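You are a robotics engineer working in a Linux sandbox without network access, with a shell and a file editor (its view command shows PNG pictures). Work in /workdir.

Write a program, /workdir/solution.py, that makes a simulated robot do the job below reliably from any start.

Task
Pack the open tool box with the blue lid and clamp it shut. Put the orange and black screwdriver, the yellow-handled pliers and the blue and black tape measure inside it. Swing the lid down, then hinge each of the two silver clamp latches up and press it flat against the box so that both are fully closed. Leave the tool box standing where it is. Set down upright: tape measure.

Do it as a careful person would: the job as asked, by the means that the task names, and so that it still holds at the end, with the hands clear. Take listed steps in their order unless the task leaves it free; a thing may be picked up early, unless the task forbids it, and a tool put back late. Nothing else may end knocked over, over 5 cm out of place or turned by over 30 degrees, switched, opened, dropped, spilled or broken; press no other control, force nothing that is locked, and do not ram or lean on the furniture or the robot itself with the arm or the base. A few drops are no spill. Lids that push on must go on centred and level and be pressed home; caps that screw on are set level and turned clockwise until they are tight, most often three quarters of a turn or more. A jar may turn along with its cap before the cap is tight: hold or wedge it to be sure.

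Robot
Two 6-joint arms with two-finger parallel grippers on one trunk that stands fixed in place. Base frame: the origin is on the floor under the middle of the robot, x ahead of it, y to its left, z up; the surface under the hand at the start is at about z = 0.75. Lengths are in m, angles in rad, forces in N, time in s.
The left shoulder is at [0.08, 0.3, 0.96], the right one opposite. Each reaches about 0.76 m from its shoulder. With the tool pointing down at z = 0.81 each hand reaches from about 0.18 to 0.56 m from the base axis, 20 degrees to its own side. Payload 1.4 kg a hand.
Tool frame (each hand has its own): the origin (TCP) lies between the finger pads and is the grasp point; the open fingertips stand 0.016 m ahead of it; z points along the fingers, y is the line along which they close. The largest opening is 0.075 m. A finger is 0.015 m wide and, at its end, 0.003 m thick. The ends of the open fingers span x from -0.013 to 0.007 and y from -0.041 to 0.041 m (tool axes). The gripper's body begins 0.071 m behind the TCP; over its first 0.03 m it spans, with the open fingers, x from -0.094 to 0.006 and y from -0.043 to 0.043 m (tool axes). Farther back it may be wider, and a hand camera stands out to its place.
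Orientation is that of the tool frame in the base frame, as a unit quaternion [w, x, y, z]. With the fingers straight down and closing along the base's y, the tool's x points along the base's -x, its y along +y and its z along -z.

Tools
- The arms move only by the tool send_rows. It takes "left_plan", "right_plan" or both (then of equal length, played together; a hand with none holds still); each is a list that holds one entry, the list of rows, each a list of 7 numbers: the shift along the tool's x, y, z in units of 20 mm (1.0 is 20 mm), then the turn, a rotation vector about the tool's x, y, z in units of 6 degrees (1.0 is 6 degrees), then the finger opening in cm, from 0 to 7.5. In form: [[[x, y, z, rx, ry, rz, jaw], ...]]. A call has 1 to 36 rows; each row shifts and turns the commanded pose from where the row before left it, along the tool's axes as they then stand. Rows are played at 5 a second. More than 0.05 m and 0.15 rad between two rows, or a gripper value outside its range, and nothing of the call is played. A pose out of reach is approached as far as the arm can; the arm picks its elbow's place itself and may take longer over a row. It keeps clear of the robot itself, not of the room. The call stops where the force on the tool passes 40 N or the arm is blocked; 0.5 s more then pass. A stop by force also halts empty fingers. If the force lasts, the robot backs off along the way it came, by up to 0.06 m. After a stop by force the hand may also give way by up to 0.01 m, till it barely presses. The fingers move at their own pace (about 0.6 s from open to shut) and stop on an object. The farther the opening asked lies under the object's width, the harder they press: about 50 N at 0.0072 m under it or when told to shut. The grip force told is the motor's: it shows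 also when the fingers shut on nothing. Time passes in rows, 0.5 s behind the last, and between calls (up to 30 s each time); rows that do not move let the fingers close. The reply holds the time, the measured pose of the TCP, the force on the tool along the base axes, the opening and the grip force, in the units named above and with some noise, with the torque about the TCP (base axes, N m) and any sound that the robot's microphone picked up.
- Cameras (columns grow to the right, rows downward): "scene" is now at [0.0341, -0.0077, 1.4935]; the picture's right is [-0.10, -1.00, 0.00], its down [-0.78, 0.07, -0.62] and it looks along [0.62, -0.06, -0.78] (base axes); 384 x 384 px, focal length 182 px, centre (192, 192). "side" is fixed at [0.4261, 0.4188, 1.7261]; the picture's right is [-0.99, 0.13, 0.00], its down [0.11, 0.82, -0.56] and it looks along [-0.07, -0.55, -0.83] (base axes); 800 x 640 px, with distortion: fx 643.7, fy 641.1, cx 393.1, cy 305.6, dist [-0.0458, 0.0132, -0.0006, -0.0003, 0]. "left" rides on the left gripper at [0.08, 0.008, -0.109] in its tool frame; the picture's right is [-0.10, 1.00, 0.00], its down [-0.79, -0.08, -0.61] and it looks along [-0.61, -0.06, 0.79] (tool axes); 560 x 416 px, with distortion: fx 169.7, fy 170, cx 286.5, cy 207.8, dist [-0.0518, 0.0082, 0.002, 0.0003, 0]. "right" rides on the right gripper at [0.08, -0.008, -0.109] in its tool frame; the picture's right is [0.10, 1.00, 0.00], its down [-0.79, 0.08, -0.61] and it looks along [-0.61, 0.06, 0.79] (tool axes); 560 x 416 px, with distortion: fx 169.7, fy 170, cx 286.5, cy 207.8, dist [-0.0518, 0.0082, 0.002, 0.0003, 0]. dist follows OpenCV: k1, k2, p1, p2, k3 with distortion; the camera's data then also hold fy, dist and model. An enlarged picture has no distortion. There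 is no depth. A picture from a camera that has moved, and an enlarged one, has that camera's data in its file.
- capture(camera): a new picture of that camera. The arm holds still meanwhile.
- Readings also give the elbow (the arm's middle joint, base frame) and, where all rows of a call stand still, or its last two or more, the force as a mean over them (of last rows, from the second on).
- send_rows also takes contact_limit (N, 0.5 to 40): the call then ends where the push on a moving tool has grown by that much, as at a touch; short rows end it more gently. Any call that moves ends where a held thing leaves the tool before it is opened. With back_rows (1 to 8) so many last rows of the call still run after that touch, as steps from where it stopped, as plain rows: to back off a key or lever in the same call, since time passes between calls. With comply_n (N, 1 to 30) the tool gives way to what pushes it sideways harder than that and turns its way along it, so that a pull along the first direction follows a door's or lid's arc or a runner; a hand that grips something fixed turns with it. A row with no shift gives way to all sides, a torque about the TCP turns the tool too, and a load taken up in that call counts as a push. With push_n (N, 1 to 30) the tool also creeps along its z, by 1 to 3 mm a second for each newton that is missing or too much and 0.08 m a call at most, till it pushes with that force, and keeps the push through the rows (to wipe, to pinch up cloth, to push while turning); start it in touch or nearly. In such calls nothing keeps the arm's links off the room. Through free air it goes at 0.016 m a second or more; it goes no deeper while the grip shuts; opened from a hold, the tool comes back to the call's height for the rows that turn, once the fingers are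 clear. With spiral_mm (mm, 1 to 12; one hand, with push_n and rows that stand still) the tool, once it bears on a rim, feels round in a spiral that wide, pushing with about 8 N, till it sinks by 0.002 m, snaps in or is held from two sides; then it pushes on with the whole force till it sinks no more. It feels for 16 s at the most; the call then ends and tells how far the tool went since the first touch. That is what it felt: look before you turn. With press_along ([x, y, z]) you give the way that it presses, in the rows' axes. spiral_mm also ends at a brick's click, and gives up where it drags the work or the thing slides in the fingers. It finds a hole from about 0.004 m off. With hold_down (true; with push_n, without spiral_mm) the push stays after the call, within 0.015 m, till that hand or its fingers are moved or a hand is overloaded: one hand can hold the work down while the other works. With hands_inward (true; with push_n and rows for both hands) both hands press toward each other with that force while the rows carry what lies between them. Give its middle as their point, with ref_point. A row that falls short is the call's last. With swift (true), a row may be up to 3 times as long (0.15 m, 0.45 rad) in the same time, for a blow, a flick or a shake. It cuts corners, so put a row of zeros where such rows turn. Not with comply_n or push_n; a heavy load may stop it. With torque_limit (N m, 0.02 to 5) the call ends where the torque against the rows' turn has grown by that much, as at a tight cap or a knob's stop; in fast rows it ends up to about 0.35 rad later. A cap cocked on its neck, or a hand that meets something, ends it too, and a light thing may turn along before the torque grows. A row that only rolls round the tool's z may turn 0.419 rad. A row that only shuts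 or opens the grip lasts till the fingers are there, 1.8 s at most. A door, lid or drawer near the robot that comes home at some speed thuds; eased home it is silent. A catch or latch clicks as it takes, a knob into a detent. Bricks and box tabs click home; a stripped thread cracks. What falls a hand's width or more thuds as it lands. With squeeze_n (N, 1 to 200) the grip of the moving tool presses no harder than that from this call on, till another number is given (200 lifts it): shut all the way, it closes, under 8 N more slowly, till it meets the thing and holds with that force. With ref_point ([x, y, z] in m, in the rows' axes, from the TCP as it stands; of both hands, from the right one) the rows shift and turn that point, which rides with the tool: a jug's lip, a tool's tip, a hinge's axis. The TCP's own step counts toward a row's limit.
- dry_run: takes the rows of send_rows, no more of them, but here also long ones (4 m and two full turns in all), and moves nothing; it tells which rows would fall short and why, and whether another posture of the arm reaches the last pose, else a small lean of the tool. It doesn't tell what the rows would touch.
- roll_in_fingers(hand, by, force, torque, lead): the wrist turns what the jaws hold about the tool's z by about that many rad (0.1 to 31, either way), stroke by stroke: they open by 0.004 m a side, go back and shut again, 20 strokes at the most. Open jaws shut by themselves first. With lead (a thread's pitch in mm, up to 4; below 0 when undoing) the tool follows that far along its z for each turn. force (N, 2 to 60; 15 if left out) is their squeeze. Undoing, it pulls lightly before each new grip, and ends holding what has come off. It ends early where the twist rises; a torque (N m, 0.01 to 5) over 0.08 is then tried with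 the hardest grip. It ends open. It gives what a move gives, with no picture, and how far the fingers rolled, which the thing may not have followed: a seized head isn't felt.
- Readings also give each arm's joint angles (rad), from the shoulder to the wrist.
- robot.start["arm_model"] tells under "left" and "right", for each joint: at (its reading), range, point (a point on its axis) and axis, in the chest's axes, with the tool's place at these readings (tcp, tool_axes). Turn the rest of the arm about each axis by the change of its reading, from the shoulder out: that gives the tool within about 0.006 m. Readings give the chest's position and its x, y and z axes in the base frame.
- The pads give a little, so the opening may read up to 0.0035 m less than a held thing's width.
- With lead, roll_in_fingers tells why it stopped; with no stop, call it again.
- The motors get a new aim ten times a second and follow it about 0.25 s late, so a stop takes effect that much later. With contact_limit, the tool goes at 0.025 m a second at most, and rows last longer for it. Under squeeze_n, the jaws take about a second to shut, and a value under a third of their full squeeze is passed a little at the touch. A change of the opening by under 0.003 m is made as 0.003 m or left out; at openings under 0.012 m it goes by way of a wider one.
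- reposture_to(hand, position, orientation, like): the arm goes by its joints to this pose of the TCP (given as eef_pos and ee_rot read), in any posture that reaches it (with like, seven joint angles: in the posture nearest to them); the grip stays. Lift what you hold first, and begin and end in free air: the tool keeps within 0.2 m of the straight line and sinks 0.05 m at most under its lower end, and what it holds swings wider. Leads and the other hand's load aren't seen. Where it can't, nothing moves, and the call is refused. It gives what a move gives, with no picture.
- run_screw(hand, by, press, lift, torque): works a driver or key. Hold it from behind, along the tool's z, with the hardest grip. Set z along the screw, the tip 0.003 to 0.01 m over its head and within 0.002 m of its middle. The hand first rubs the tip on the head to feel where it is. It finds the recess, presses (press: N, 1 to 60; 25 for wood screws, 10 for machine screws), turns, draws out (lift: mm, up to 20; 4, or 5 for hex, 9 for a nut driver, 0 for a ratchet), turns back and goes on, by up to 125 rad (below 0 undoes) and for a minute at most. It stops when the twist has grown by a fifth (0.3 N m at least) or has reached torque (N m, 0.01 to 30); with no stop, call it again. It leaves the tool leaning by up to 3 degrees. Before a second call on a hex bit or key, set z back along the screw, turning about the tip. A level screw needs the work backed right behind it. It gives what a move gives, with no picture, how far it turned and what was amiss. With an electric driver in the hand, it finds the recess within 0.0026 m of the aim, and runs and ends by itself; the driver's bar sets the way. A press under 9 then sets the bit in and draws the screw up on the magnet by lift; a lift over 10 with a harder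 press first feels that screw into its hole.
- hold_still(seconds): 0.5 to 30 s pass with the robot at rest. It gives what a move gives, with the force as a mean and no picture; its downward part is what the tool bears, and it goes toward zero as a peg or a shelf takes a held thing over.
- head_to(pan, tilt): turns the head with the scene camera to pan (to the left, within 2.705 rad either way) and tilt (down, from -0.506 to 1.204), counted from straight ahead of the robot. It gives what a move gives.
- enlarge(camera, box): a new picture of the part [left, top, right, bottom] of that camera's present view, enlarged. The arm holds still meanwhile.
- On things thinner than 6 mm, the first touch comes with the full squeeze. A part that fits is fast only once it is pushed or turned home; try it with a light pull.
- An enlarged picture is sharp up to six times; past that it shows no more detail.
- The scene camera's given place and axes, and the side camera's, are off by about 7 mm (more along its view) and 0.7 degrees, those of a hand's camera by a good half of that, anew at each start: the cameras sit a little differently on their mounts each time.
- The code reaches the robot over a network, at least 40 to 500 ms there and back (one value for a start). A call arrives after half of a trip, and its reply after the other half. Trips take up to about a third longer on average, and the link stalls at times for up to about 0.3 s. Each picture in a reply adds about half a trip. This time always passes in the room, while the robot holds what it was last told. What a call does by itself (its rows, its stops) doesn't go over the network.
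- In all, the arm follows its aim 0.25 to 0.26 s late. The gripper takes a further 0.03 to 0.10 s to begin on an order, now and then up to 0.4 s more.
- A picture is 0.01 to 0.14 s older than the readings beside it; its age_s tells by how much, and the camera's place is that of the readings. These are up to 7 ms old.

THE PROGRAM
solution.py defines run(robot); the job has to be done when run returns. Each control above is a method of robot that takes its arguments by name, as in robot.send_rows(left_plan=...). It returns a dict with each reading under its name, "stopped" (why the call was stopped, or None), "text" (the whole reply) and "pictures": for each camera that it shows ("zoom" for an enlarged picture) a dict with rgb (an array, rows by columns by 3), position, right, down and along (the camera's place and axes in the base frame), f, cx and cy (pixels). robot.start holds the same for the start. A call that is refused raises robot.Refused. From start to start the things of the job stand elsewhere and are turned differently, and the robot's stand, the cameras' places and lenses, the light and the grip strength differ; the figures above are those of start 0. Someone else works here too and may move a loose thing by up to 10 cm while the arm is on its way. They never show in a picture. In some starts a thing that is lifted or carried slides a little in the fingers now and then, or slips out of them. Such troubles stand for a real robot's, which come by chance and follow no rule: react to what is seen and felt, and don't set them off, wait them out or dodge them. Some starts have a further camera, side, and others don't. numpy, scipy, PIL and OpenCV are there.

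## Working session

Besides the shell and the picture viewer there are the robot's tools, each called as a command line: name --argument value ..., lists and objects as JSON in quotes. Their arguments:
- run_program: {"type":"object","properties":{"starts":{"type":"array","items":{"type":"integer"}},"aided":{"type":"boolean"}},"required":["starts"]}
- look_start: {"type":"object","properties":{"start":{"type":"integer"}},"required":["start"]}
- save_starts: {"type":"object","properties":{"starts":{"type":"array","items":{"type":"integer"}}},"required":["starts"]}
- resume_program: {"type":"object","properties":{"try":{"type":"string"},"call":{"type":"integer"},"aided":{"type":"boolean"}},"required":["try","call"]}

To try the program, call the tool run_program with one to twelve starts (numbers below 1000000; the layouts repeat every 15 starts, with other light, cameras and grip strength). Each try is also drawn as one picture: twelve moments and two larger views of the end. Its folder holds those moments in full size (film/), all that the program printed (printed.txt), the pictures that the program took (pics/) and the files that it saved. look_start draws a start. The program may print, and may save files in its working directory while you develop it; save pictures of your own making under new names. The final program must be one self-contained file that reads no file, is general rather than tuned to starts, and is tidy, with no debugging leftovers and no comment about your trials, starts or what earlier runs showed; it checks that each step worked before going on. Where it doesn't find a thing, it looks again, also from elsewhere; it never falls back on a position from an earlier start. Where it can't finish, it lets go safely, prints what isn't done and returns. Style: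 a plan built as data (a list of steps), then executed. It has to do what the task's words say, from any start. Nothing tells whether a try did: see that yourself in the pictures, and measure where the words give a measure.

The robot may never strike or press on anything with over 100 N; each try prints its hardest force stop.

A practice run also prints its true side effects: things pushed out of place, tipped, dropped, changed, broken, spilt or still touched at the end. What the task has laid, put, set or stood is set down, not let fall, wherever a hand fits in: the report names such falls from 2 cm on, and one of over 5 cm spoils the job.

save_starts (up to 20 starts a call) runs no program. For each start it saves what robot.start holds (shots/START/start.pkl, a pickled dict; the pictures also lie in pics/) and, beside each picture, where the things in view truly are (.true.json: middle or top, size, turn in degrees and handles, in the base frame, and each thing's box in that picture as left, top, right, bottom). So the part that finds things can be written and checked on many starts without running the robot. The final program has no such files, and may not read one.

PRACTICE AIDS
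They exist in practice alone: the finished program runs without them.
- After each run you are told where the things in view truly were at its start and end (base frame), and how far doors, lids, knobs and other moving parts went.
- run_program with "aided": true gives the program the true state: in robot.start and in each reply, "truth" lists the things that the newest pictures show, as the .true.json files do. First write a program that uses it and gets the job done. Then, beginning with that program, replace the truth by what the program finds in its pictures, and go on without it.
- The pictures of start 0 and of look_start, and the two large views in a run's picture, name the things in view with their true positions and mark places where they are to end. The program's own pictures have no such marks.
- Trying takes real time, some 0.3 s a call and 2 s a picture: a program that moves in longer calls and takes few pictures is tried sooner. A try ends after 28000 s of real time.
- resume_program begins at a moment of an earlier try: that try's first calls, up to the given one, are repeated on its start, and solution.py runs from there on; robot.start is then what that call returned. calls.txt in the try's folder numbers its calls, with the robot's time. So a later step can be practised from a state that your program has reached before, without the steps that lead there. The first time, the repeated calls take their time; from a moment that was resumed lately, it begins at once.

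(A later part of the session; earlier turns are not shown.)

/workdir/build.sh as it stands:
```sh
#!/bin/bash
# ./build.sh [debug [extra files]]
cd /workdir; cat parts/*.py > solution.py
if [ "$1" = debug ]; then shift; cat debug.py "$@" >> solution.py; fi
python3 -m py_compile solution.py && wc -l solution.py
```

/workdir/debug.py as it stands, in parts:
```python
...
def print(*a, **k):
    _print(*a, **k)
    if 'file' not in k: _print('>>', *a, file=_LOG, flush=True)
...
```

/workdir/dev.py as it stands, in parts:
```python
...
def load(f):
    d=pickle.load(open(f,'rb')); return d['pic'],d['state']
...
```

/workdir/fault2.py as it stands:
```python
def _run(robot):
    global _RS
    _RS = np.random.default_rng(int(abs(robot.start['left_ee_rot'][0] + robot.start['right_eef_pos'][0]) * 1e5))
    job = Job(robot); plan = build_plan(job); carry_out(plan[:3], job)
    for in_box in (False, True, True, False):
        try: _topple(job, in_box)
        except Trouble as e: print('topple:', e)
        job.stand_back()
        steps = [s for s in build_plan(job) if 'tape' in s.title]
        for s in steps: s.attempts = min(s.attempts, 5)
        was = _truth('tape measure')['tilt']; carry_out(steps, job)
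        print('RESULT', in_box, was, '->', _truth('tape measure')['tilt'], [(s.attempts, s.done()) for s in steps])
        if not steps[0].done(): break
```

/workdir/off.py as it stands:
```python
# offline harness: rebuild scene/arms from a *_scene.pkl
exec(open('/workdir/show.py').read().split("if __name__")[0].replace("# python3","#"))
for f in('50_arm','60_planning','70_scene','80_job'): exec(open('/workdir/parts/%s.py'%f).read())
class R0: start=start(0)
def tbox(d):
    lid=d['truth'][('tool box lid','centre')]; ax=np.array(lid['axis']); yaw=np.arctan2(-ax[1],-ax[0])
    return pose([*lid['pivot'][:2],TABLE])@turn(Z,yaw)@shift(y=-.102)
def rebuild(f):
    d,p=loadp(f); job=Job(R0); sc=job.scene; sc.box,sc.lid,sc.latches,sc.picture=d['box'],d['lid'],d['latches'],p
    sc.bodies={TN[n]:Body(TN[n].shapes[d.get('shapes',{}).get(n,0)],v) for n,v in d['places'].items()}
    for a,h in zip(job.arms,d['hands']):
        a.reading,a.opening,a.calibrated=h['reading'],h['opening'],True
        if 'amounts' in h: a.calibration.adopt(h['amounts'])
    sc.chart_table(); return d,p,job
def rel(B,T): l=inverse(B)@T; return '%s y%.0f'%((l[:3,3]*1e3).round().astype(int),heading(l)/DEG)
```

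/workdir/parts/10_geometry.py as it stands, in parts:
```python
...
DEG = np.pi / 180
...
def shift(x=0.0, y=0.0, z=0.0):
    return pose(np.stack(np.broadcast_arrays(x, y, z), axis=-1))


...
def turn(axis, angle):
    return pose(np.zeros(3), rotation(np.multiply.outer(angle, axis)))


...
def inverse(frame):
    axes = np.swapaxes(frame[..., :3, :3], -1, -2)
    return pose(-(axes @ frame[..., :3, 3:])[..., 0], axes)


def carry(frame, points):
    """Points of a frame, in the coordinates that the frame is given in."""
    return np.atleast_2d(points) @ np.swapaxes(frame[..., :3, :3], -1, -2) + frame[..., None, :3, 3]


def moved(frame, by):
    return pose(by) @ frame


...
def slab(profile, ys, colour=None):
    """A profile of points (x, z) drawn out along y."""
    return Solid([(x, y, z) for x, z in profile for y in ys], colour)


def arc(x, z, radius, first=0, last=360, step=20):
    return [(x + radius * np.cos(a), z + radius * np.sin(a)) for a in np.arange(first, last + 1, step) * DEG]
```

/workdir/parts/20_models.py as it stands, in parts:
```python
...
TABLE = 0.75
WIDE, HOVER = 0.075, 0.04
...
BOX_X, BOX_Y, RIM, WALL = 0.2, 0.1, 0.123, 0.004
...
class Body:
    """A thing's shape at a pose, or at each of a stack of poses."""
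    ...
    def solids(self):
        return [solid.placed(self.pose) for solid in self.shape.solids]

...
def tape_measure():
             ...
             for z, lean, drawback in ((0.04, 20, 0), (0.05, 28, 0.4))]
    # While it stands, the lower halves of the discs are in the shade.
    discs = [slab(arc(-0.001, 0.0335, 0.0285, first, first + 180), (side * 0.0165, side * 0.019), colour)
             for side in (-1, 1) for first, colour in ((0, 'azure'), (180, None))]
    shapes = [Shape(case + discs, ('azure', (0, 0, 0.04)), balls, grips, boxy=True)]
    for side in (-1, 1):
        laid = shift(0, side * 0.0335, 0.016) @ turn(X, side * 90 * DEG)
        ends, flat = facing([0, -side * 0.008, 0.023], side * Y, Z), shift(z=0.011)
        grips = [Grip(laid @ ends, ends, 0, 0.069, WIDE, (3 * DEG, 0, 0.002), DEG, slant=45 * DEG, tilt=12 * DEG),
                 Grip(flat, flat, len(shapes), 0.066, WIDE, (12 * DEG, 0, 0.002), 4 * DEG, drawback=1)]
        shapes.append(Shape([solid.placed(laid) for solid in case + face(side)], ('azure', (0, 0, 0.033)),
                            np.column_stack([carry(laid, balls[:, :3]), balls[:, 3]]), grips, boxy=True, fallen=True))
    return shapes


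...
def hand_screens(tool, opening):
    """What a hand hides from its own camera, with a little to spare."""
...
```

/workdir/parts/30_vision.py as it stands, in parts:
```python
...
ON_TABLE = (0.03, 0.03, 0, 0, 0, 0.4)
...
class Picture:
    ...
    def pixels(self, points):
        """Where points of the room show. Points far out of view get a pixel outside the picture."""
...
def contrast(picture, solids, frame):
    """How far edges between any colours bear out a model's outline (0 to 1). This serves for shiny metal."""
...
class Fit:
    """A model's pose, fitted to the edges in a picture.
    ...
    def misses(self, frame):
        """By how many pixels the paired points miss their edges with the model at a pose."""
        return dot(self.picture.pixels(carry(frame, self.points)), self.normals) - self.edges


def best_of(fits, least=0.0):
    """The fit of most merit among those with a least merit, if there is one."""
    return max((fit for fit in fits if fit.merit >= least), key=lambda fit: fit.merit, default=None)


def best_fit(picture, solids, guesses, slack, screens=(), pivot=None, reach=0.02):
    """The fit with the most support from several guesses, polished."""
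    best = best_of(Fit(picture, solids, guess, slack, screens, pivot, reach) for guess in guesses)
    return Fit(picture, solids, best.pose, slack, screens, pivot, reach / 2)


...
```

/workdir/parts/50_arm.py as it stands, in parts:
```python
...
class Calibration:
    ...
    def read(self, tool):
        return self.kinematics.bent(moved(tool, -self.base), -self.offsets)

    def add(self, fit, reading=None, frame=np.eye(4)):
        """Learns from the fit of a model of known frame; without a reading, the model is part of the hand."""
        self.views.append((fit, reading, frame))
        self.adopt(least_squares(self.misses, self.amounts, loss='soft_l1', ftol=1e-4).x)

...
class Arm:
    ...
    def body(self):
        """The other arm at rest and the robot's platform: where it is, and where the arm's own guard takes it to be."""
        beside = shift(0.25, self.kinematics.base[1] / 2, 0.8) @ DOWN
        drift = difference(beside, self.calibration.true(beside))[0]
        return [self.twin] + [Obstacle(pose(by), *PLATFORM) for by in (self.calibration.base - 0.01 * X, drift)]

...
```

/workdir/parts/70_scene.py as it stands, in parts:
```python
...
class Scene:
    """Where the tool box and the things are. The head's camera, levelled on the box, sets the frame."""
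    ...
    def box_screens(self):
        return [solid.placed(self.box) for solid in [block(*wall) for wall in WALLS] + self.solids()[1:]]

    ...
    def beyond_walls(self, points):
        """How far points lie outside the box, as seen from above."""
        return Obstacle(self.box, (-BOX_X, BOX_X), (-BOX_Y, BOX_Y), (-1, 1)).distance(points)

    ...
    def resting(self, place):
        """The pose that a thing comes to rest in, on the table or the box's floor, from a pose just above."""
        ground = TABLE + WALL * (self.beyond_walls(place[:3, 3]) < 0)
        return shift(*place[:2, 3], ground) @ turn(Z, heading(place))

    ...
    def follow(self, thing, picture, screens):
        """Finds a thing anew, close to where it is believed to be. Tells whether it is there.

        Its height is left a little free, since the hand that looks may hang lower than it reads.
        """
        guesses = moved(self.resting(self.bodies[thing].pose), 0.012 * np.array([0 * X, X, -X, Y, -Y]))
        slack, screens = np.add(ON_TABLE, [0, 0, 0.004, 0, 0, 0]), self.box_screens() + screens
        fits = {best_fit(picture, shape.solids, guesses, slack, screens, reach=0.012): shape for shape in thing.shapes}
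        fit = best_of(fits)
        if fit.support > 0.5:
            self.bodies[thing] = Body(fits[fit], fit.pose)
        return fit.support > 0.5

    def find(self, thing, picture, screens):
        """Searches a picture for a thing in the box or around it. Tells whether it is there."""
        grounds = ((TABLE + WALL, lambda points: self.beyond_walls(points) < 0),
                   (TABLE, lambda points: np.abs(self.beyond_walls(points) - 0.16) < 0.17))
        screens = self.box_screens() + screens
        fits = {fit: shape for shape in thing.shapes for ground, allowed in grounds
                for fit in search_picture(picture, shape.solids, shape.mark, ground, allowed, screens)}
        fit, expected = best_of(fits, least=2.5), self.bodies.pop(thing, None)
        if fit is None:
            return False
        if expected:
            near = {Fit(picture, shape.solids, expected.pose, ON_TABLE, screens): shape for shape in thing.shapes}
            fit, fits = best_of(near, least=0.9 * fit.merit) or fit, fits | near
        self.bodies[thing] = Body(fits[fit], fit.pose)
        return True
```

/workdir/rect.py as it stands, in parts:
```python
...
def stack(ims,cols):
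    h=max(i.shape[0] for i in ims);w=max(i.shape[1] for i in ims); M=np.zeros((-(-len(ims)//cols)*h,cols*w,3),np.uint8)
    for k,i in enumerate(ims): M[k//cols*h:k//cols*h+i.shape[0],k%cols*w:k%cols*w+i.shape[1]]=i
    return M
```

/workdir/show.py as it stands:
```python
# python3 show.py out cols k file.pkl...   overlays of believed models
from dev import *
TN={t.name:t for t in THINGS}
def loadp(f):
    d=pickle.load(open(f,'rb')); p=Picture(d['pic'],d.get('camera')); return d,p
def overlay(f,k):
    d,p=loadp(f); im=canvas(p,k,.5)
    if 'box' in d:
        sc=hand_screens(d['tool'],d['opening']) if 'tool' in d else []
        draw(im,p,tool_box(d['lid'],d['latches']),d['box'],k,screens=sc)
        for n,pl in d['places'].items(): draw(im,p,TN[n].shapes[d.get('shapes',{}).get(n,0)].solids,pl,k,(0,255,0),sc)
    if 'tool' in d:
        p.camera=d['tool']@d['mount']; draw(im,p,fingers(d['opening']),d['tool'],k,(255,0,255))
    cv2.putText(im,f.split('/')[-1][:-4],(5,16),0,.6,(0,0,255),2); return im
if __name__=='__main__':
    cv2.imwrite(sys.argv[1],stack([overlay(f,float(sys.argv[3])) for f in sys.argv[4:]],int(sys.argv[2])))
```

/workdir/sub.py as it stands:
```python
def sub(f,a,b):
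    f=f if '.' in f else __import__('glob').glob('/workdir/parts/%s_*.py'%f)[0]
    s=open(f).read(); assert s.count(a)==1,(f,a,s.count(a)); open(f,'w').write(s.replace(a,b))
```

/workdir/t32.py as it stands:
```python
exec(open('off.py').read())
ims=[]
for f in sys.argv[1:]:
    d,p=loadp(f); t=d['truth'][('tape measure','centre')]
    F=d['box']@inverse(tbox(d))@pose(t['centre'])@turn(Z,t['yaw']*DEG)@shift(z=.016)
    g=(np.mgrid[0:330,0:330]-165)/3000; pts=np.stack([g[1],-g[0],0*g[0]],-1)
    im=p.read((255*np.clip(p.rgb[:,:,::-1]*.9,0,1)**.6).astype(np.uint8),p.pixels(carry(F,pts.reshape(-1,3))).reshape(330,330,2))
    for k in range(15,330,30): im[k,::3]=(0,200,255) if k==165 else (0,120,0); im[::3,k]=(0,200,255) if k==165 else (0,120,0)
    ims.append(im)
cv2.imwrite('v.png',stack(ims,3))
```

```bash
cd /workdir && for s in 1 0; do awk '/TOPPLED/{n++} n>=1' runs/031_start$s/log.txt | grep -v "find screw\|find pliers\|scene.pkl\|grip 0.075\|=====" | sed 's/box \[.*| plie[^|]*|//; s/aim-read.*//' | cut -c1-150 | head -62 | awk 'NR<=16 || NR>=26'; echo; done
```

```text
[76 180s] TOPPLED  tape [-103 -228   16] y-91 t90
      TRUE  tape [-103 -228   16] y-91 t90
[79 186s]   find tape measure True None (1, '[-102 -229    0] y-91')
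[79 186s] PLAN tape measure grip 0 right rating 0.47 z [-0.55  0.04 -0.84] y [0.   1.   0.05] rest [-144   25    4] y57
[81 220s] 028_sight.pkl right sup 0.86 n 50 err [ 5.3 -1.1  0.5] [-0.  -0.2 -0.1] 
[81 220s]   follow True sup 0.96 n 261 1 [-103 -230    0] y-92
[86 224s] 029_sight.pkl right sup 0.80 n 54 err [ 5.4 -1.1  0.4] [-0.  -0.2 -0.1] 
[86 224s]   follow True sup 0.96 n 269 1 [-103 -230    1] y-92
[94 235s]   grip 0 12 -> 0.0728
[95 236s]   grip 0 200 -> 0.0721
[97 238s] 030_sight.pkl right sup 0.71 n 58 err [ 4.8  0.2 -0.7] [-0.1 -0.1 -0.1] INHAND off [-2.  2.  0.] tilt 90 vs 90 yaw -137 vs -137
[99 246s] 031_sight.pkl right sup 0.82 n 17 err [ 1.7  1.7 -0.7] [-0.2 -0.   0.1] INHAND off [-1.  1. -4.] tilt 10 vs 11 yaw 14 vs 14
[104 251s] 032_sight.pkl right sup 0.00 n 0 err [0. 0. 0.] [0. 0. 0.] INHAND off [ 3.  2. -8.] tilt 6 vs 0 yaw 12 vs 12
[115 261s]   lowered mm [ 2.4  1.2 10.2] deg [ 0.3 -0.6  0.2] 
      TRUE  tape [-143   33   37] y57 t1
[120 273s]   find tape measure True sup 0.52 n 56 (0, '[-144   32    4] y54')
[143 320s] 038_sight.pkl right sup 0.68 n 153 err [2.6 0.5 0.4] [ 0.1 -0.   0. ] INHAND off [ 3. 17.  0.] tilt 43 vs 4 yaw 42 vs 43
[149 325s]   lowered mm [2.1 0.8 2.1] deg [-0.3 -0.9 -0.2] 
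[150 327s]   grip 0.049 200 -> 0.0490
[152 330s] TOPPLED  tape [-66  -8  20] y87 t90
      TRUE  tape [-66  -8  20] y87 t90
[155 336s]   find tape measure True None (1, '[-66  -9   4] y88')
[155 336s] PLAN tape measure grip 1 right rating 0.90 z [ 0.26 -0.2  -0.94] y [ 0.    0.98 -0.21] rest [ -12 -309    0] y98
[157 371s] 040_sight.pkl right sup 0.85 n 128 err [ 2.8 -0.1  1.2] [ 0.2 -0.2  0.1] 
[157 371s]   follow True sup 0.71 n 168 1 [-66  -6   2] y86
[160 374s] 041_sight.pkl right sup 0.78 n 104 err [ 3.9 -0.1  1. ] [ 0.1 -0.3  0. ] 
[160 374s]   follow True sup 0.73 n 172 1 [-66  -7   3] y88
[170 390s]   grip 0 12 -> 0.0595
[171 392s]   grip 0 200 -> 0.0000
>> While trying to put the tape measure in the box: the fingers missed the tape measure.
      TRUE  tape [-45  -2  20] y81 t90
[175 402s]   find tape measure True sup 0.70 n 91 (2, '[-46  -4   4] y-178')
[175 402s] PLAN tape measure grip 1 right rating 0.96 z [-0.33 -0.08 -0.94] y [ 0.    1.   -0.08] rest [ -23 -266    0] y-9
[177 438s] 043_sight.pkl right sup 0.69 n 62 err [2.1 2.1 1.3] [-0.1 -0.2 -0.2] 
[177 438s]   follow True sup 0.64 n 176 2 [-49  -4   0] y-177
[183 444s] 044_sight.pkl right sup 0.68 n 87 err [ 2.2  2.6 -0.1] [-0.2 -0.3  0. ] 
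[183 444s]   follow True sup 0.67 n 201 2 [-48  -5  -1] y-176
>> While trying to put the tape measure in the box: the fingers do not get down beside the tape measure.
      TRUE  tape [-44 -10  20] y85 t90
[196 466s]   find tape measure True sup 0.71 n 92 (2, '[-43 -10  -1] y-170')
[196 466s] PLAN tape measure grip 1 right rating 0.96 z [-0.33 -0.13 -0.94] y [-0.   -0.99  0.14] rest [  82 -300    0] y-80
[198 501s] 046_sight.pkl right sup 0.70 n 44 err [ 1.8  1.8 -0.2] [-0.1 -0.2 -0.1] 
[198 501s]   follow True sup 0.73 n 185 2 [-43 -13   2] y-180
[203 506s] 047_sight.pkl right sup 0.85 n 26 err [2.2 2.1 0.6] [ 0.2 -0.1 -0. ] 
[203 506s]   follow True sup 0.74 n 205 2 [-44 -12   4] y178
[211 517s]   grip 0 12 -> 0.0738
[212 518s]   grip 0 200 -> 0.0731
>> While trying to put the tape measure in the box: the fingers missed the tape measure.
      TRUE  tape [-45 -19  20] y84 t90
[217 531s]   find tape measure True sup 0.74 n 92 (2, '[-47 -22   4] y-172')
[217 531s] PLAN tape measure grip 1 right rating 0.95 z [-0.29 -0.08 -0.95] y [-0.   -1.    0.08] rest [ 105 -267    0] y-70
[219 566s] 049_sight.pkl right sup 0.66 n 56 err [ 1.4  1.4 -0.4] [-0.  -0.1 -0.2] 
[219 566s]   follow True sup 0.70 n 175 2 [-46 -22   1] y176

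[79 192s] TOPPLED  tape [-144 -231   16] y98 t90
      TRUE  tape [-144 -231   16] y98 t90
[82 200s]   find tape measure True None (2, '[-142 -233    0] y96')
[82 200s] PLAN tape measure grip 0 right rating 1.04 z [-0.6   0.02 -0.8 ] y [0.   1.   0.02] rest [-145   21    4] y-116
[84 214s] 028_sight.pkl right sup 0.76 n 49 err [-0.  -1.1 -0.8] [-0.1 -0.1  0. ] 
[84 214s]   follow True sup 0.72 n 257 2 [-145 -232   -1] y100
[86 216s] 029_sight.pkl right sup 0.72 n 54 err [-0.1 -0.7 -0.6] [-0.1 -0.1  0. ] 
[86 216s]   follow True sup 0.74 n 273 2 [-145 -233    0] y100
[93 226s]   grip 0 12 -> 0.0718
[94 227s]   grip 0 200 -> 0.0714
[96 229s] 030_sight.pkl right sup 0.97 n 38 err [-0.   0.4 -1.8] [-0.2 -0.1 -0. ] INHAND off [1. 0. 3.] tilt 88 vs 88 yaw 54 vs 55
[98 237s] 031_sight.pkl right sup 0.85 n 13 err [ 0.3  0.3 -2. ] [-0.1  0.   0. ] INHAND off [1. 1. 1.] tilt 10 vs 9 yaw -163 vs -162
[103 242s] 032_sight.pkl right sup 0.00 n 0 err [0. 0. 0.] [0. 0. 0.] INHAND off [ 0.  0. -1.] tilt 2 vs 0 yaw -162 vs -161
[109 247s]   lowered mm [2.6 2.4 2.8] deg [ 1.3 -0.3 -0.3] 
      TRUE  tape [-144   21   37] y-116 t1
[114 259s]   find tape measure True sup 0.63 n 54 (0, '[-144   21    4] y-118')
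[135 302s] 038_sight.pkl right sup 0.85 n 134 err [ 1.1 -0.7 -2. ] [ 0.1 -0.1  0.2] INHAND off [ -2. -22.   3.] tilt 41 vs 2 yaw -112 vs -112
[144 310s]   lowered mm [ 7.6  2.7 -1.7] deg [ 0.1 -2.  -0. ] 
[145 312s]   grip 0.049 200 -> 0.0489
[147 315s] TOPPLED  tape [-52   0  20] y-67 t90
      TRUE  tape [-52   0  20] y-67 t90
[150 322s]   find tape measure True None (1, '[-54   2   4] y-153')
[150 322s] PLAN tape measure grip 1 right rating 0.99 z [-0.15 -0.02 -0.99] y [-0.   -1.    0.02] rest [  93 -261    0] y139
[152 356s] 040_sight.pkl right sup 0.83 n 69 err [-0.1 -0.4 -2.4] [-0.2 -0.1 -0.3] 
[152 356s]   follow True sup 0.52 n 198 1 [-53   4   0] y-158
[156 360s] 041_sight.pkl right sup 0.77 n 57 err [-0.1 -0.4 -2.7] [-0.3 -0.2 -0.2] 
[156 360s]   follow False sup 0.50 n 214 1 [-52   3   1] y-156
>> While trying to put the tape measure in the box: the hand does not find the tape measure in the place expected.
      TRUE  tape [-52   0  20] y-67 t90
[159 367s]   find tape measure True sup 0.53 n 106 (1, '[-51   4   0] y-160')
[159 367s] PLAN tape measure grip 1 right rating 0.99 z [-0.15 -0.02 -0.99] y [-0.   -1.    0.02] rest [ 100 -282    0] y133
[161 401s] 043_sight.pkl right sup 0.70 n 54 err [ 0.1 -0.  -2.6] [-0.1 -0.  -0.2] 
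[161 401s]   follow True sup 0.53 n 182 1 [-52   3   0] y-159
[164 405s] 044_sight.pkl right sup 0.81 n 69 err [ 0.1 -0.  -0.5] [-0.3 -0.3 -0.3] 
[164 405s]   follow True sup 0.59 n 252 1 [-51   2   4] y-162
[174 416s]   grip 0 12 -> 0.0725
[175 418s]   grip 0 200 -> 0.0720
[177 419s] 045_sight.pkl right sup 0.79 n 68 err [-0.4 -0.4 -1.2] [-0.3 -0.3 -0.3] INHAND off [  1.   0. -17.] tilt 89 vs 2 yaw -113 vs 153
[179 426s] 046_sight.pkl right sup 0.86 n 22 err [-1.6  2.3 -3.8] [ 0.2 -0.1  0.3] INHAND off [  2.  -2. -15.] tilt 90 vs 1 yaw -177 vs 89
[180 426s] 047_sight.pkl right sup 0.64 n 22 err [-1.2  2.4 -3.7] [0.1 0.  0.3] INHAND off [  2.  -2. -15.] tilt 90 vs 1 yaw -177 vs 89
[189 434s]   lowered mm [ 1.7 -0.4 -1.7] deg [-0.  -0.5 -0.4] 
      TRUE  tape [ 102 -280   16] y-134 t90
[194 444s]   find tape measure True None (1, '[ 104 -281    0] y-51')
[194 444s] PLAN tape measure grip 1 right rating 1.00 z [ 0. -0. -1.] y [ 0.  1. -0.] rest [  66 -285    0] y103
[196 478s] 049_sight.pkl right sup 0.80 n 40 err [-3.9  4.   1.7] [ 0.1 -0.1  0.2] 
[196 478s]   follow True sup 0.63 n 243 1 [ 100 -286    2] y-46
[201 483s] 050_sight.pkl right sup 0.70 n 27 err [-1.5  1.2 -1.4] [-0.1  0.1  0.1] 
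[201 483s]   follow True sup 0.61 n 266 1 [ 102 -286    0] y-46
>> While trying to put the tape measure in the box: the fingers do not get down beside the tape measure.
      TRUE  tape [ 101 -281   16] y-134 t90
[213 500s]   find tape measure True sup 0.70 n 114 (1, '[ 103 -282    0] y-49')
[213 500s] PLAN tape measure grip 1 right rating 0.99 z [-0.  0. -1.] y [0. 1. 0.] rest [  73 -292    0] y102
[215 535s] 052_sight.pkl right sup 0.57 n 37 err [-2.   3.6 -1.1] [ 0.  -0.   0.1] 
```

```bash
cd /workdir && sed -i 's/+shift(z=.016)/@shift(z=.016)/' t32.py && python3 t32.py runs/031_start0/029_sight.pkl runs/031_start0/044_sight.pkl runs/031_start0/050_sight.pkl runs/031_start0/027_scene.pkl runs/031_start0/039_scene.pkl runs/031_start1/042_scene.pkl
```

```text
(no output)
```

View /workdir/v.png

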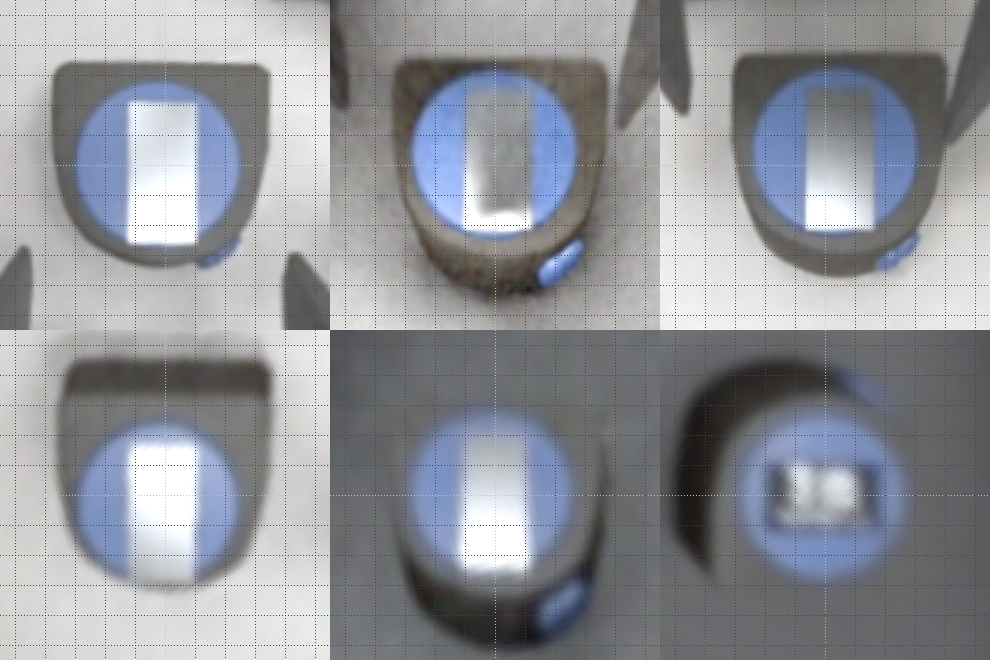

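```bash
cd /workdir && export OMP_NUM_THREADS=1 OPENBLAS_NUM_THREADS=1 && python3 - <<'E'
from sub import sub
sub('20','''        rim, covered = np.array(arc(0, 0, 0.027, step=4)), (0.019, 0.011) if side < 0 else (0.008, 0.02)
        return [slab(rim[way * rim[:, axis] > covered[axis]] + (-0.001, 0.0345), (side * 0.0165, side * 0.0175), 'azure')
                for axis in (0, 1) for way in (-1, 1)]
''','''        x, z = np.array(arc(0, 0, 0.0275, step=3)).T
        parts = (x < -0.019, x > 0.019, z < -0.011, z > 0.011) if side < 0 else (x < -0.01, x > 0.0125, z < -0.021)
        return [slab(list(zip(x[part] - 0.0015, z[part] + 0.034)), (side * 0.0165, side * 0.0175), 'azure')
                for part in parts]
''')
sub('20',"shift(z=0.011)\n","shift(z=0.006)\n")
sub('20',"0.066, WIDE, (12 * DEG,","0.066, WIDE, (10 * DEG,")
E
cat > t39.py <<'E'
exec(open('off.py').read())
th=TN['tape measure']; k=0
for f in sorted(glob.glob('runs/03[0-9]_*/*_s*.pkl')):
    d=pickle.load(open(f,'rb')); t=d['truth'].get(('tape measure','centre'))
    if not t or d['lid']<1 or t['tilt']<80 or t['centre'][2]>.775 or d.get('load'): continue
    c=carry(d['box']@inverse(tbox(d)),t['centre'])[0]
    if 'tool' in d and np.linalg.norm(d['tool'][:3,3]-c)>.11: continue
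    k+=1
    if k%2!=int(sys.argv[1]): continue
    d,p=loadp(f); sc=Scene(None); sc.box=d['box']; ins=sc.beyond_walls(c)<0
    scr=sc.box_screens()+[s for h in ([d] if 'tool' in d else d['hands']) for s in hand_screens(h['tool'],h['opening'])]; o=[]
    for i,sh in enumerate(th.shapes[1:]):
        for q in range(4):
            ft=Fit(p,sh.solids,shift(*c[:2],TABLE+WALL*ins)@turn(Z,t['yaw']*DEG+q*np.pi/2),np.add(ON_TABLE,[0,0,.004*('tool' in d),0,0,0]),scr,reach=.008)
            o.append((ft.merit,contrast(p,sh.solids[:1],ft.pose),'%s%d'%('LC'[i],q)))
    o.sort(reverse=True); print(f[5:-4],'in ' if ins else 'out',' | '.join('%s %.1f c%.2f'%(x[2],x[0],x[1]) for x in o[:4]),flush=True)
E
python3 t39.py 0 > o1.txt & python3 t39.py 1 > o2.txt; wait; sort o1.txt o2.txt
```

```text
030_start0/029_scene out L0 10.1 c1.00 | L3 7.7 c0.82 | L2 7.5 c0.74 | C1 7.1 c0.73
030_start1/029_scene in  L0 6.4 c0.93 | L2 5.9 c0.80 | L1 5.0 c0.78 | L3 5.0 c0.67
031_start0/027_scene out C0 9.3 c1.00 | L3 8.3 c0.80 | L1 8.1 c0.83 | L2 6.9 c1.00
031_start0/028_sight out C0 11.9 c0.90 | L1 10.5 c0.69 | L3 8.8 c0.62 | L2 8.1 c0.99
031_start0/029_sight out C0 12.4 c0.88 | L1 9.7 c0.62 | L3 9.3 c0.57 | L2 7.8 c0.83
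031_start0/039_scene in  C0 6.3 c0.84 | L3 6.0 c0.70 | L1 5.2 c0.85 | C2 4.3 c0.71
031_start0/040_sight in  C0 9.4 c0.90 | L3 8.1 c0.66 | L1 7.6 c0.79 | L0 7.1 c0.65
031_start0/041_sight in  C0 9.2 c0.95 | L3 7.9 c0.71 | L1 7.6 c0.82 | L2 6.3 c0.86
031_start0/042_scene in  C0 6.2 c0.80 | L3 6.1 c0.68 | L1 5.1 c0.82 | C2 4.2 c0.68
031_start0/043_sight in  C0 9.1 c0.92 | L3 8.5 c0.67 | L1 8.0 c0.92 | L2 6.3 c0.74
031_start0/044_sight in  C0 10.8 c0.95 | L1 9.6 c0.89 | L3 9.4 c0.77 | C1 7.7 c0.83
031_start0/048_scene out C0 8.4 c0.99 | L1 7.5 c0.99 | L2 5.9 c0.99 | L3 5.8 c0.76
031_start0/049_sight out C0 12.2 c0.97 | L1 10.8 c0.83 | L3 9.1 c0.66 | L2 8.0 c0.91
031_start0/050_sight out C0 12.4 c0.95 | L1 10.8 c0.71 | L3 9.1 c0.61 | L2 8.6 c0.85
031_start0/051_scene out C0 8.6 c1.00 | L1 7.4 c0.98 | C3 5.8 c0.97 | L3 5.7 c0.77
031_start0/052_sight out C0 12.7 c0.98 | L1 11.1 c0.84 | L3 10.1 c0.64 | L2 7.8 c0.89
031_start0/053_sight out C0 12.9 c0.97 | L1 10.8 c0.75 | L3 10.0 c0.60 | L2 9.2 c0.87
031_start0/054_scene out C0 8.6 c1.00 | L1 7.5 c0.98 | C3 6.3 c0.98 | L2 6.2 c0.99
031_start0/055_sight out C0 12.6 c0.97 | L1 10.7 c0.85 | L3 10.2 c0.61 | L2 8.3 c0.87
031_start0/056_sight out C0 12.6 c0.98 | L1 10.9 c0.74 | L3 9.9 c0.60 | L2 9.1 c0.91
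031_start0/057_scene out C0 8.3 c1.00 | L1 7.4 c0.96 | C3 6.3 c0.98 | C2 5.7 c0.84
031_start1/027_scene out L0 10.2 c1.00 | C1 7.7 c0.82 | L3 7.5 c0.86 | C3 7.2 c0.84
031_start1/028_sight out L0 15.5 c1.00 | C3 10.3 c0.72 | L2 10.0 c0.42 | C1 9.9 c0.60
031_start1/029_sight out L0 14.5 c0.97 | C3 10.6 c0.69 | C1 10.0 c0.57 | L2 10.0 c0.42
031_start1/039_scene in  L0 6.7 c0.74 | L2 6.0 c0.78 | L3 5.9 c0.76 | C1 5.2 c0.76
031_start1/040_sight in  L0 9.1 c0.77 | L2 8.9 c0.62 | C3 7.8 c0.61 | L3 7.7 c0.70
031_start1/041_sight in  L2 9.7 c0.43 | L0 9.6 c0.49 | C3 8.5 c0.51 | L1 7.6 c0.40
031_start1/042_scene in  L0 6.4 c0.79 | L2 5.7 c0.67 | L3 5.6 c0.74 | C1 5.0 c0.76
031_start1/043_sight in  L0 10.8 c0.78 | L2 9.9 c0.42 | C3 8.6 c0.52 | L3 7.3 c0.47
031_start1/044_sight in  L2 11.2 c0.36 | L0 10.6 c0.78 | C3 9.6 c0.35 | C1 8.4 c0.48
031_start1/045_scene in  L0 6.6 c0.78 | L3 5.8 c0.76 | L2 5.5 c0.76 | C1 5.3 c0.75
031_start1/046_sight in  L0 10.9 c0.83 | L2 9.6 c0.54 | C1 8.4 c0.66 | L3 8.2 c0.76
031_start1/047_sight in  L0 11.6 c0.87 | L2 9.4 c0.68 | C1 9.1 c0.90 | C3 8.4 c0.71
031_start1/048_scene in  L0 6.7 c0.76 | L3 6.0 c0.79 | L2 5.8 c0.76 | C1 5.0 c0.79
031_start1/050_sight in  L0 12.2 c0.90 | L2 9.8 c0.66 | C1 8.9 c0.81 | L3 8.7 c0.80
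031_start1/051_scene in  L0 6.8 c0.75 | L2 5.8 c0.75 | L3 5.8 c0.78 | C1 5.6 c0.77
031_start1/052_sight in  L0 9.5 c0.85 | L2 9.0 c0.41 | C3 8.1 c0.41 | L1 7.0 c0.29
031_start1/053_sight in  L0 10.7 c0.89 | L2 10.6 c0.42 | L1 8.6 c0.34 | C3 8.5 c0.51
031_start1/057_scene out L0 9.2 c1.00 | C2 7.0 c0.98 | L3 6.7 c0.88 | C1 6.6 c0.84
```

```bash
cd /workdir && export OMP_NUM_THREADS=1 OPENBLAS_NUM_THREADS=1; python3 t33.py 0 > o1.txt & python3 t33.py 1 > o2.txt; wait; cat o1.txt o2.txt | sort -k2,2 -k1,1 | awk '$2=="in" || $3!="t1" || $4=="BAD" || NR%6==0'
```

```text
025_start11/039 in  t1 BAD 3.6 s0.41  0mm    1 | 4.2 s0.43  6mm   23 | 3.7 s0.42  7mm -142
025_start13/048 in  t1     3.5 s0.43  1mm   -0 | 3.5 s0.38  9mm  131 | 3.3 s0.38  7mm  -23
025_start14/049 in  t1     3.7 s0.43  1mm    0 | 3.2 s0.33  7mm -107 | 3.3 s0.40  9mm  -46
025_start21/047 in  t1     4.9 s0.59  1mm    0 | 3.7 s0.39 12mm -179 | 2.7 s0.38 16mm  -84
025_start5/048 in  t1     4.2 s0.49  2mm   -1 | 3.8 s0.51 30mm   99 | 2.4 s0.30 10mm  103
026_start11/049 in  t1 BAD 3.9 s0.45  0mm    0 | 3.9 s0.40  3mm  138 | 3.8 s0.41  3mm   56
026_start13/066 in  t1     3.4 s0.40  1mm    1 | 3.3 s0.34  9mm  -85 | 3.3 s0.37  6mm  -33
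026_start18/051 in  t1     3.7 s0.43  0mm   -2 | 3.2 s0.35  7mm  131 | 2.6 s0.31  7mm  152
026_start20/045 in  t1     4.2 s0.49  1mm    1 | 3.6 s0.39  7mm  135 | 2.8 s0.38 19mm -105
026_start36/052 in  t1     4.0 s0.49  1mm    0 | 3.1 s0.33  9mm -125 | 2.9 s0.35  6mm  -16
027_start15/043 in  t1     4.9 s0.54  2mm   -1 | 3.9 s0.41 14mm   62 | 3.3 s0.36 15mm  135
027_start15/049 in  t1     4.6 s0.58  2mm    1 | 3.1 s0.34 14mm   52 | 2.5 s0.39 10mm  -20
027_start27/045 in  t1     3.8 s0.45  1mm    0 | 3.8 s0.39  5mm -114 | 2.8 s0.32  8mm  163
027_start35/053 in  t1     4.0 s0.49  2mm   -0 | 2.9 s0.35 10mm   20 | 2.4 s0.31  8mm   49
028_start16/049 in  t1 BAD 2.8 s0.35 17mm  -43 | 4.0 s0.42  7mm -128 | 3.3 s0.38  6mm  -29
028_start17/047 in  t1     4.1 s0.49  5mm   -0 | 3.9 s0.43  5mm  121 | 4.1 s0.46  3mm -129
028_start30/045 in  t1     5.4 s0.66  0mm   -5 | 3.1 s0.35 14mm  -79 | 2.7 s0.37  4mm  -83
028_start66/045 in  t1     4.4 s0.55  2mm    2 | 2.7 s0.40 25mm  177 | 2.3 s0.26 13mm  -45
030_start1/029 in  t90     3.3 s0.38 13mm  -52 | 6.6 s0.67  1mm   -3 | 4.9 s0.51  4mm   94
031_start0/033 in  t1     4.2 s0.57  1mm   -0 | 2.4 s0.36 11mm  136 | 3.1 s0.49 14mm -130
031_start0/039 in  t90     3.5 s0.40 13mm -130 | 6.0 s0.58  2mm  -89 | 6.2 s0.65  1mm   -0
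031_start1/033 in  t1     4.0 s0.54  1mm   -4 | 3.2 s0.35 22mm  -39 | 3.2 s0.39 19mm  -97
031_start1/039 in  t90     3.0 s0.37 18mm -175 | 6.6 s0.66  1mm    1 | 5.6 s0.60  3mm  101
031_start1/042 in  t90     3.1 s0.38 17mm   49 | 6.5 s0.65  1mm    2 | 5.0 s0.56  2mm   99
031_start1/045 in  t90     3.4 s0.42 17mm   45 | 6.7 s0.69  0mm    2 | 5.4 s0.57  3mm  103
031_start1/048 in  t90     3.6 s0.43 17mm  106 | 6.8 s0.68  0mm    1 | 5.6 s0.60  3mm  103
025_start14/001 out t1     5.9 s0.62  2mm   -1 | 3.2 s0.32 10mm    4 | 3.4 s0.36 14mm -165
026_start20/001 out t1     6.5 s0.69  0mm    1 | 3.8 s0.39 16mm  -94 | 3.6 s0.40 14mm -167
028_start16/001 out t1     6.7 s0.71  1mm    0 | 4.2 s0.42 14mm  110 | 4.0 s0.43 12mm  -70
030_start0/029 out t90     4.9 s0.51  5mm   67 | 10.2 s0.85  3mm    1 | 7.1 s0.64  6mm   92
030_start1/001 out t1     6.5 s0.70  2mm   -1 | 3.4 s0.35 11mm   13 | 3.3 s0.34 11mm  -64
031_start0/027 out t90     5.2 s0.53 17mm    0 | 8.4 s0.71  5mm  -89 | 9.3 s0.82  3mm   -1
031_start0/048 out t90     4.3 s0.46 10mm   36 | 7.6 s0.71  3mm   89 | 8.6 s0.84  3mm    1
031_start0/051 out t90     4.0 s0.43  9mm -169 | 7.5 s0.70  3mm   89 | 8.5 s0.82  3mm    1
031_start1/027 out t90     5.2 s0.54  7mm   15 | 10.3 s0.88  2mm   -1 | 7.2 s0.65  3mm -172
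031_start1/057 out t90     5.0 s0.54 10mm   37 | 9.2 s0.83  3mm    0 | 6.8 s0.66  4mm -172
```

```bash
cd /workdir && export OMP_NUM_THREADS=1 OPENBLAS_NUM_THREADS=1; cp parts/30_vision.py /tmp/30_old.py; python3 - <<'E'
from sub import sub
sub('30',"np.where(share.min(axis=1) > 0.6, np.nan,","np.where(share[:, 2 * reach + 1:].min(axis=1) > 0.6, np.nan,")
E
python3 t33.py 0 > o1.txt & python3 t33.py 1 > o2.txt; wait; cat o1.txt o2.txt | sort -k2,2 -k1,1 | awk '$2=="in" || $4=="BAD" || NR%9==0'
```

```text
025_start11/039 in  t1 BAD 3.9 s0.46  0mm    1 | 4.2 s0.44  3mm  137 | 3.7 s0.44  6mm -127
025_start13/048 in  t1     3.7 s0.49  1mm   -1 | 3.4 s0.38  9mm  131 | 3.6 s0.43  6mm  -20
025_start14/049 in  t1     3.9 s0.47  1mm    0 | 3.6 s0.39  6mm -112 | 3.7 s0.48  9mm  -45
025_start21/047 in  t1     5.4 s0.69  1mm    1 | 4.0 s0.45 12mm -179 | 2.9 s0.43 16mm  -84
025_start5/048 in  t1 BAD 4.3 s0.52  2mm   -1 | 4.3 s0.61 27mm   85 | 2.9 s0.43 19mm  -75
026_start11/049 in  t1 BAD 3.7 s0.44  0mm   -1 | 4.2 s0.46  8mm   18 | 3.6 s0.42  6mm  103
026_start13/066 in  t1 BAD 2.9 s0.37 11mm   91 | 3.6 s0.43  8mm  -54 | 3.6 s0.45  6mm  -33
026_start18/051 in  t1     3.9 s0.48  0mm   -2 | 3.2 s0.36  7mm  131 | 3.3 s0.43  7mm  152
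026_start20/045 in  t1     4.3 s0.51  1mm    1 | 3.9 s0.43  7mm  134 | 3.1 s0.49 22mm -168
026_start36/052 in  t1     4.5 s0.59  1mm    1 | 3.6 s0.41  6mm -156 | 2.8 s0.36  4mm   13
027_start15/043 in  t1     4.9 s0.55  2mm   -1 | 3.9 s0.43 14mm   64 | 3.4 s0.38 15mm  135
027_start15/049 in  t1     4.8 s0.59  3mm   -1 | 3.7 s0.52 25mm   92 | 2.7 s0.42 10mm  -20
027_start27/045 in  t1 BAD 3.9 s0.48  1mm    0 | 4.2 s0.46 10mm  138 | 3.0 s0.36  8mm  163
027_start35/053 in  t1     4.2 s0.52  2mm    0 | 3.4 s0.43  9mm  134 | 3.1 s0.41  9mm -138
028_start16/049 in  t1 BAD 3.2 s0.43 17mm  -43 | 4.1 s0.45  7mm -128 | 3.9 s0.46  9mm  -34
028_start17/047 in  t1 BAD 4.2 s0.50  5mm   -0 | 4.2 s0.47  5mm  122 | 4.4 s0.51  3mm -129
028_start30/045 in  t1     5.5 s0.68  0mm   -5 | 2.3 s0.36 15mm -101 | 3.1 s0.41 15mm   11
028_start66/045 in  t1     4.4 s0.56  2mm    2 | 2.7 s0.42 24mm -180 | 2.7 s0.32 11mm  -55
030_start1/029 in  t90     3.6 s0.44 12mm  -52 | 7.0 s0.76  1mm   -3 | 5.8 s0.71  4mm   90
031_start0/033 in  t1     4.5 s0.65  1mm    0 | 3.4 s0.51 12mm  133 | 3.3 s0.53 14mm -130
031_start0/039 in  t90     3.6 s0.45 13mm -130 | 6.4 s0.66  2mm  -89 | 6.8 s0.78  0mm   -3
031_start1/033 in  t1     3.9 s0.52  1mm   -4 | 3.2 s0.37 20mm  -56 | 3.4 s0.42 20mm  -88
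031_start1/039 in  t90     3.7 s0.48 16mm -153 | 7.5 s0.84  1mm   -1 | 6.0 s0.76  2mm  -86
031_start1/042 in  t90     4.1 s0.54 18mm   49 | 7.3 s0.83  0mm    4 | 5.5 s0.65  2mm   97
031_start1/045 in  t90     3.2 s0.40 18mm   86 | 7.2 s0.80  1mm    2 | 6.0 s0.68  3mm  102
031_start1/048 in  t90     3.8 s0.49 17mm   85 | 7.4 s0.84  0mm   -0 | 5.5 s0.63  3mm  101
025_start11/001 out t1     6.0 s0.65  0mm    0 | 2.3 s0.20 14mm  -57 | 3.3 s0.34 15mm -167
026_start20/001 out t1     6.8 s0.74  1mm    1 | 3.8 s0.40 17mm  -94 | 3.6 s0.40 14mm -167
028_start66/001 out t1     6.3 s0.72  2mm    1 | 4.6 s0.47 13mm  108 | 4.8 s0.51 11mm -164
```

```bash
cd /workdir && cp /tmp/30_old.py parts/30_vision.py && cat > t40.py <<'E'
exec(open('off.py').read())
ims=[]; th=TN['tape measure']
for f in sys.argv[1:]:
    d,p,job=rebuild('runs/'+f+'_scene.pkl'); t=d['truth'][('tape measure','centre')]; sc=job.scene
    P=d['box']@inverse(tbox(d))@shift(*t['centre'][:2],t['centre'][2]-.033)@turn(Z,t['yaw']*DEG)
    ft=Fit(p,th.shapes[0].solids,P,ON_TABLE,sc.box_screens(),reach=.007)
    c=carry(P,[0,0,.033]); px=p.pixels(c)[0]; h=.05/np.linalg.norm(c-p.eye)*p.focal[0]; k=130/h
    M=np.array([[k,0,130-px[0]*k],[0,k,130-px[1]*k]]); im=cv2.warpAffine((255*np.clip(p.rgb[:,:,::-1]*1.2,0,1)**.6).astype(np.uint8),M,(260,260),flags=cv2.INTER_CUBIC)
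    q=p.pixels(carry(ft.pose,ft.points))@M[:,:2].T+M[:,2]; m=ft.misses(ft.pose)
    for a,b,cl in zip(q,m,ft.clarity): cv2.circle(im,tuple(a.astype(int)),2,(0,0,255) if cl<=.3 else (0,255,0) if abs(b)<1.5 else (0,255,255),-1)
    ims.append(im); print(f,ft.support,ft.count,p.focal[0]/np.linalg.norm(c-p.eye))
cv2.imwrite('v.png',stack(ims,4))
E
python3 t40.py 026_start13/066 028_start16/049 025_start11/039 027_start15/043
```

```text
026_start13/066 0.4166666666666667 72 455.3203650097343
028_start16/049 0.43478260869565216 69 450.4477837432574
025_start11/039 0.4266666666666667 75 457.7610864352082
027_start15/043 0.5432098765432098 81 463.50276543232485
```

View /workdir/v.png

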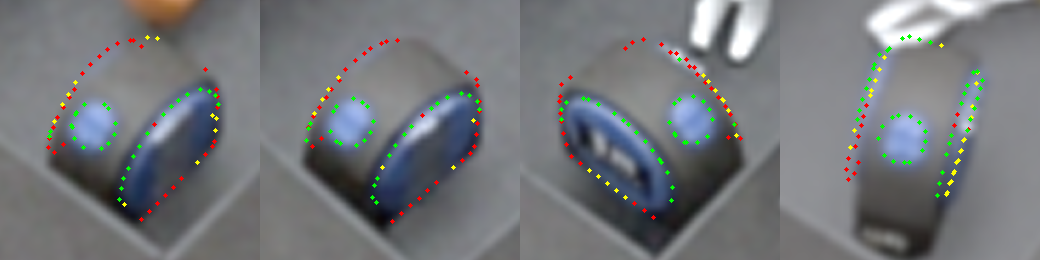

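```bash
cd /workdir && python3 - <<'E'
from sub import sub
sub('70','''        fit, expected = best_of(fits, least=2.5), self.bodies.pop(thing, None)
        if fit is None:
            return False
        if expected:
            near = {Fit(picture, shape.solids, expected.pose, ON_TABLE, screens): shape for shape in thing.shapes}
            fit, fits = best_of(near, least=0.9 * fit.merit) or fit, fits | near
        self.bodies[thing] = Body(fits[fit], fit.pose)
''','''        expected = self.bodies.pop(thing, None)
        if not best_of(fits, least=2.5):
            return False
        near = {Fit(picture, shape.solids, expected.pose, ON_TABLE, screens): shape
                for shape in thing.shapes if expected and shape.fallen == expected.shape.fallen}
        fits |= near
        # A fallen shape has more outline to match by chance, so it needs more merit to be believed.
        fit = max(fits, key=lambda fit: fit.merit * (1.1 if fit in near else 1) * (0.67 if fits[fit].fallen else 1))
        self.bodies[thing] = Body(fits[fit], fit.pose)
''')
sub('70','''        guesses = moved(self.resting(self.bodies[thing].pose), 0.012 * np.array([0 * X, X, -X, Y, -Y]))
''','''        body = self.bodies[thing]
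        guesses = moved(self.resting(body.pose), 0.012 * np.array([0 * X, X, -X, Y, -Y]))
''')
sub('70','''        fits = {best_fit(picture, shape.solids, guesses, slack, screens, reach=0.012): shape for shape in thing.shapes}
''','''        fits = {best_fit(picture, shape.solids, guesses, slack, screens, reach=0.012): shape
                for shape in thing.shapes if shape.fallen == body.shape.fallen}
''')
sub('20','ends, 0, 0.069,','ends, 0, 0.0715,')
E
sed -i 's/for in_box in (False, True, True, False):/for in_box in (True, True, False, True):/' fault2.py; ./build.sh debug fault.py fault2.py
```

```text
1838 solution.py
```

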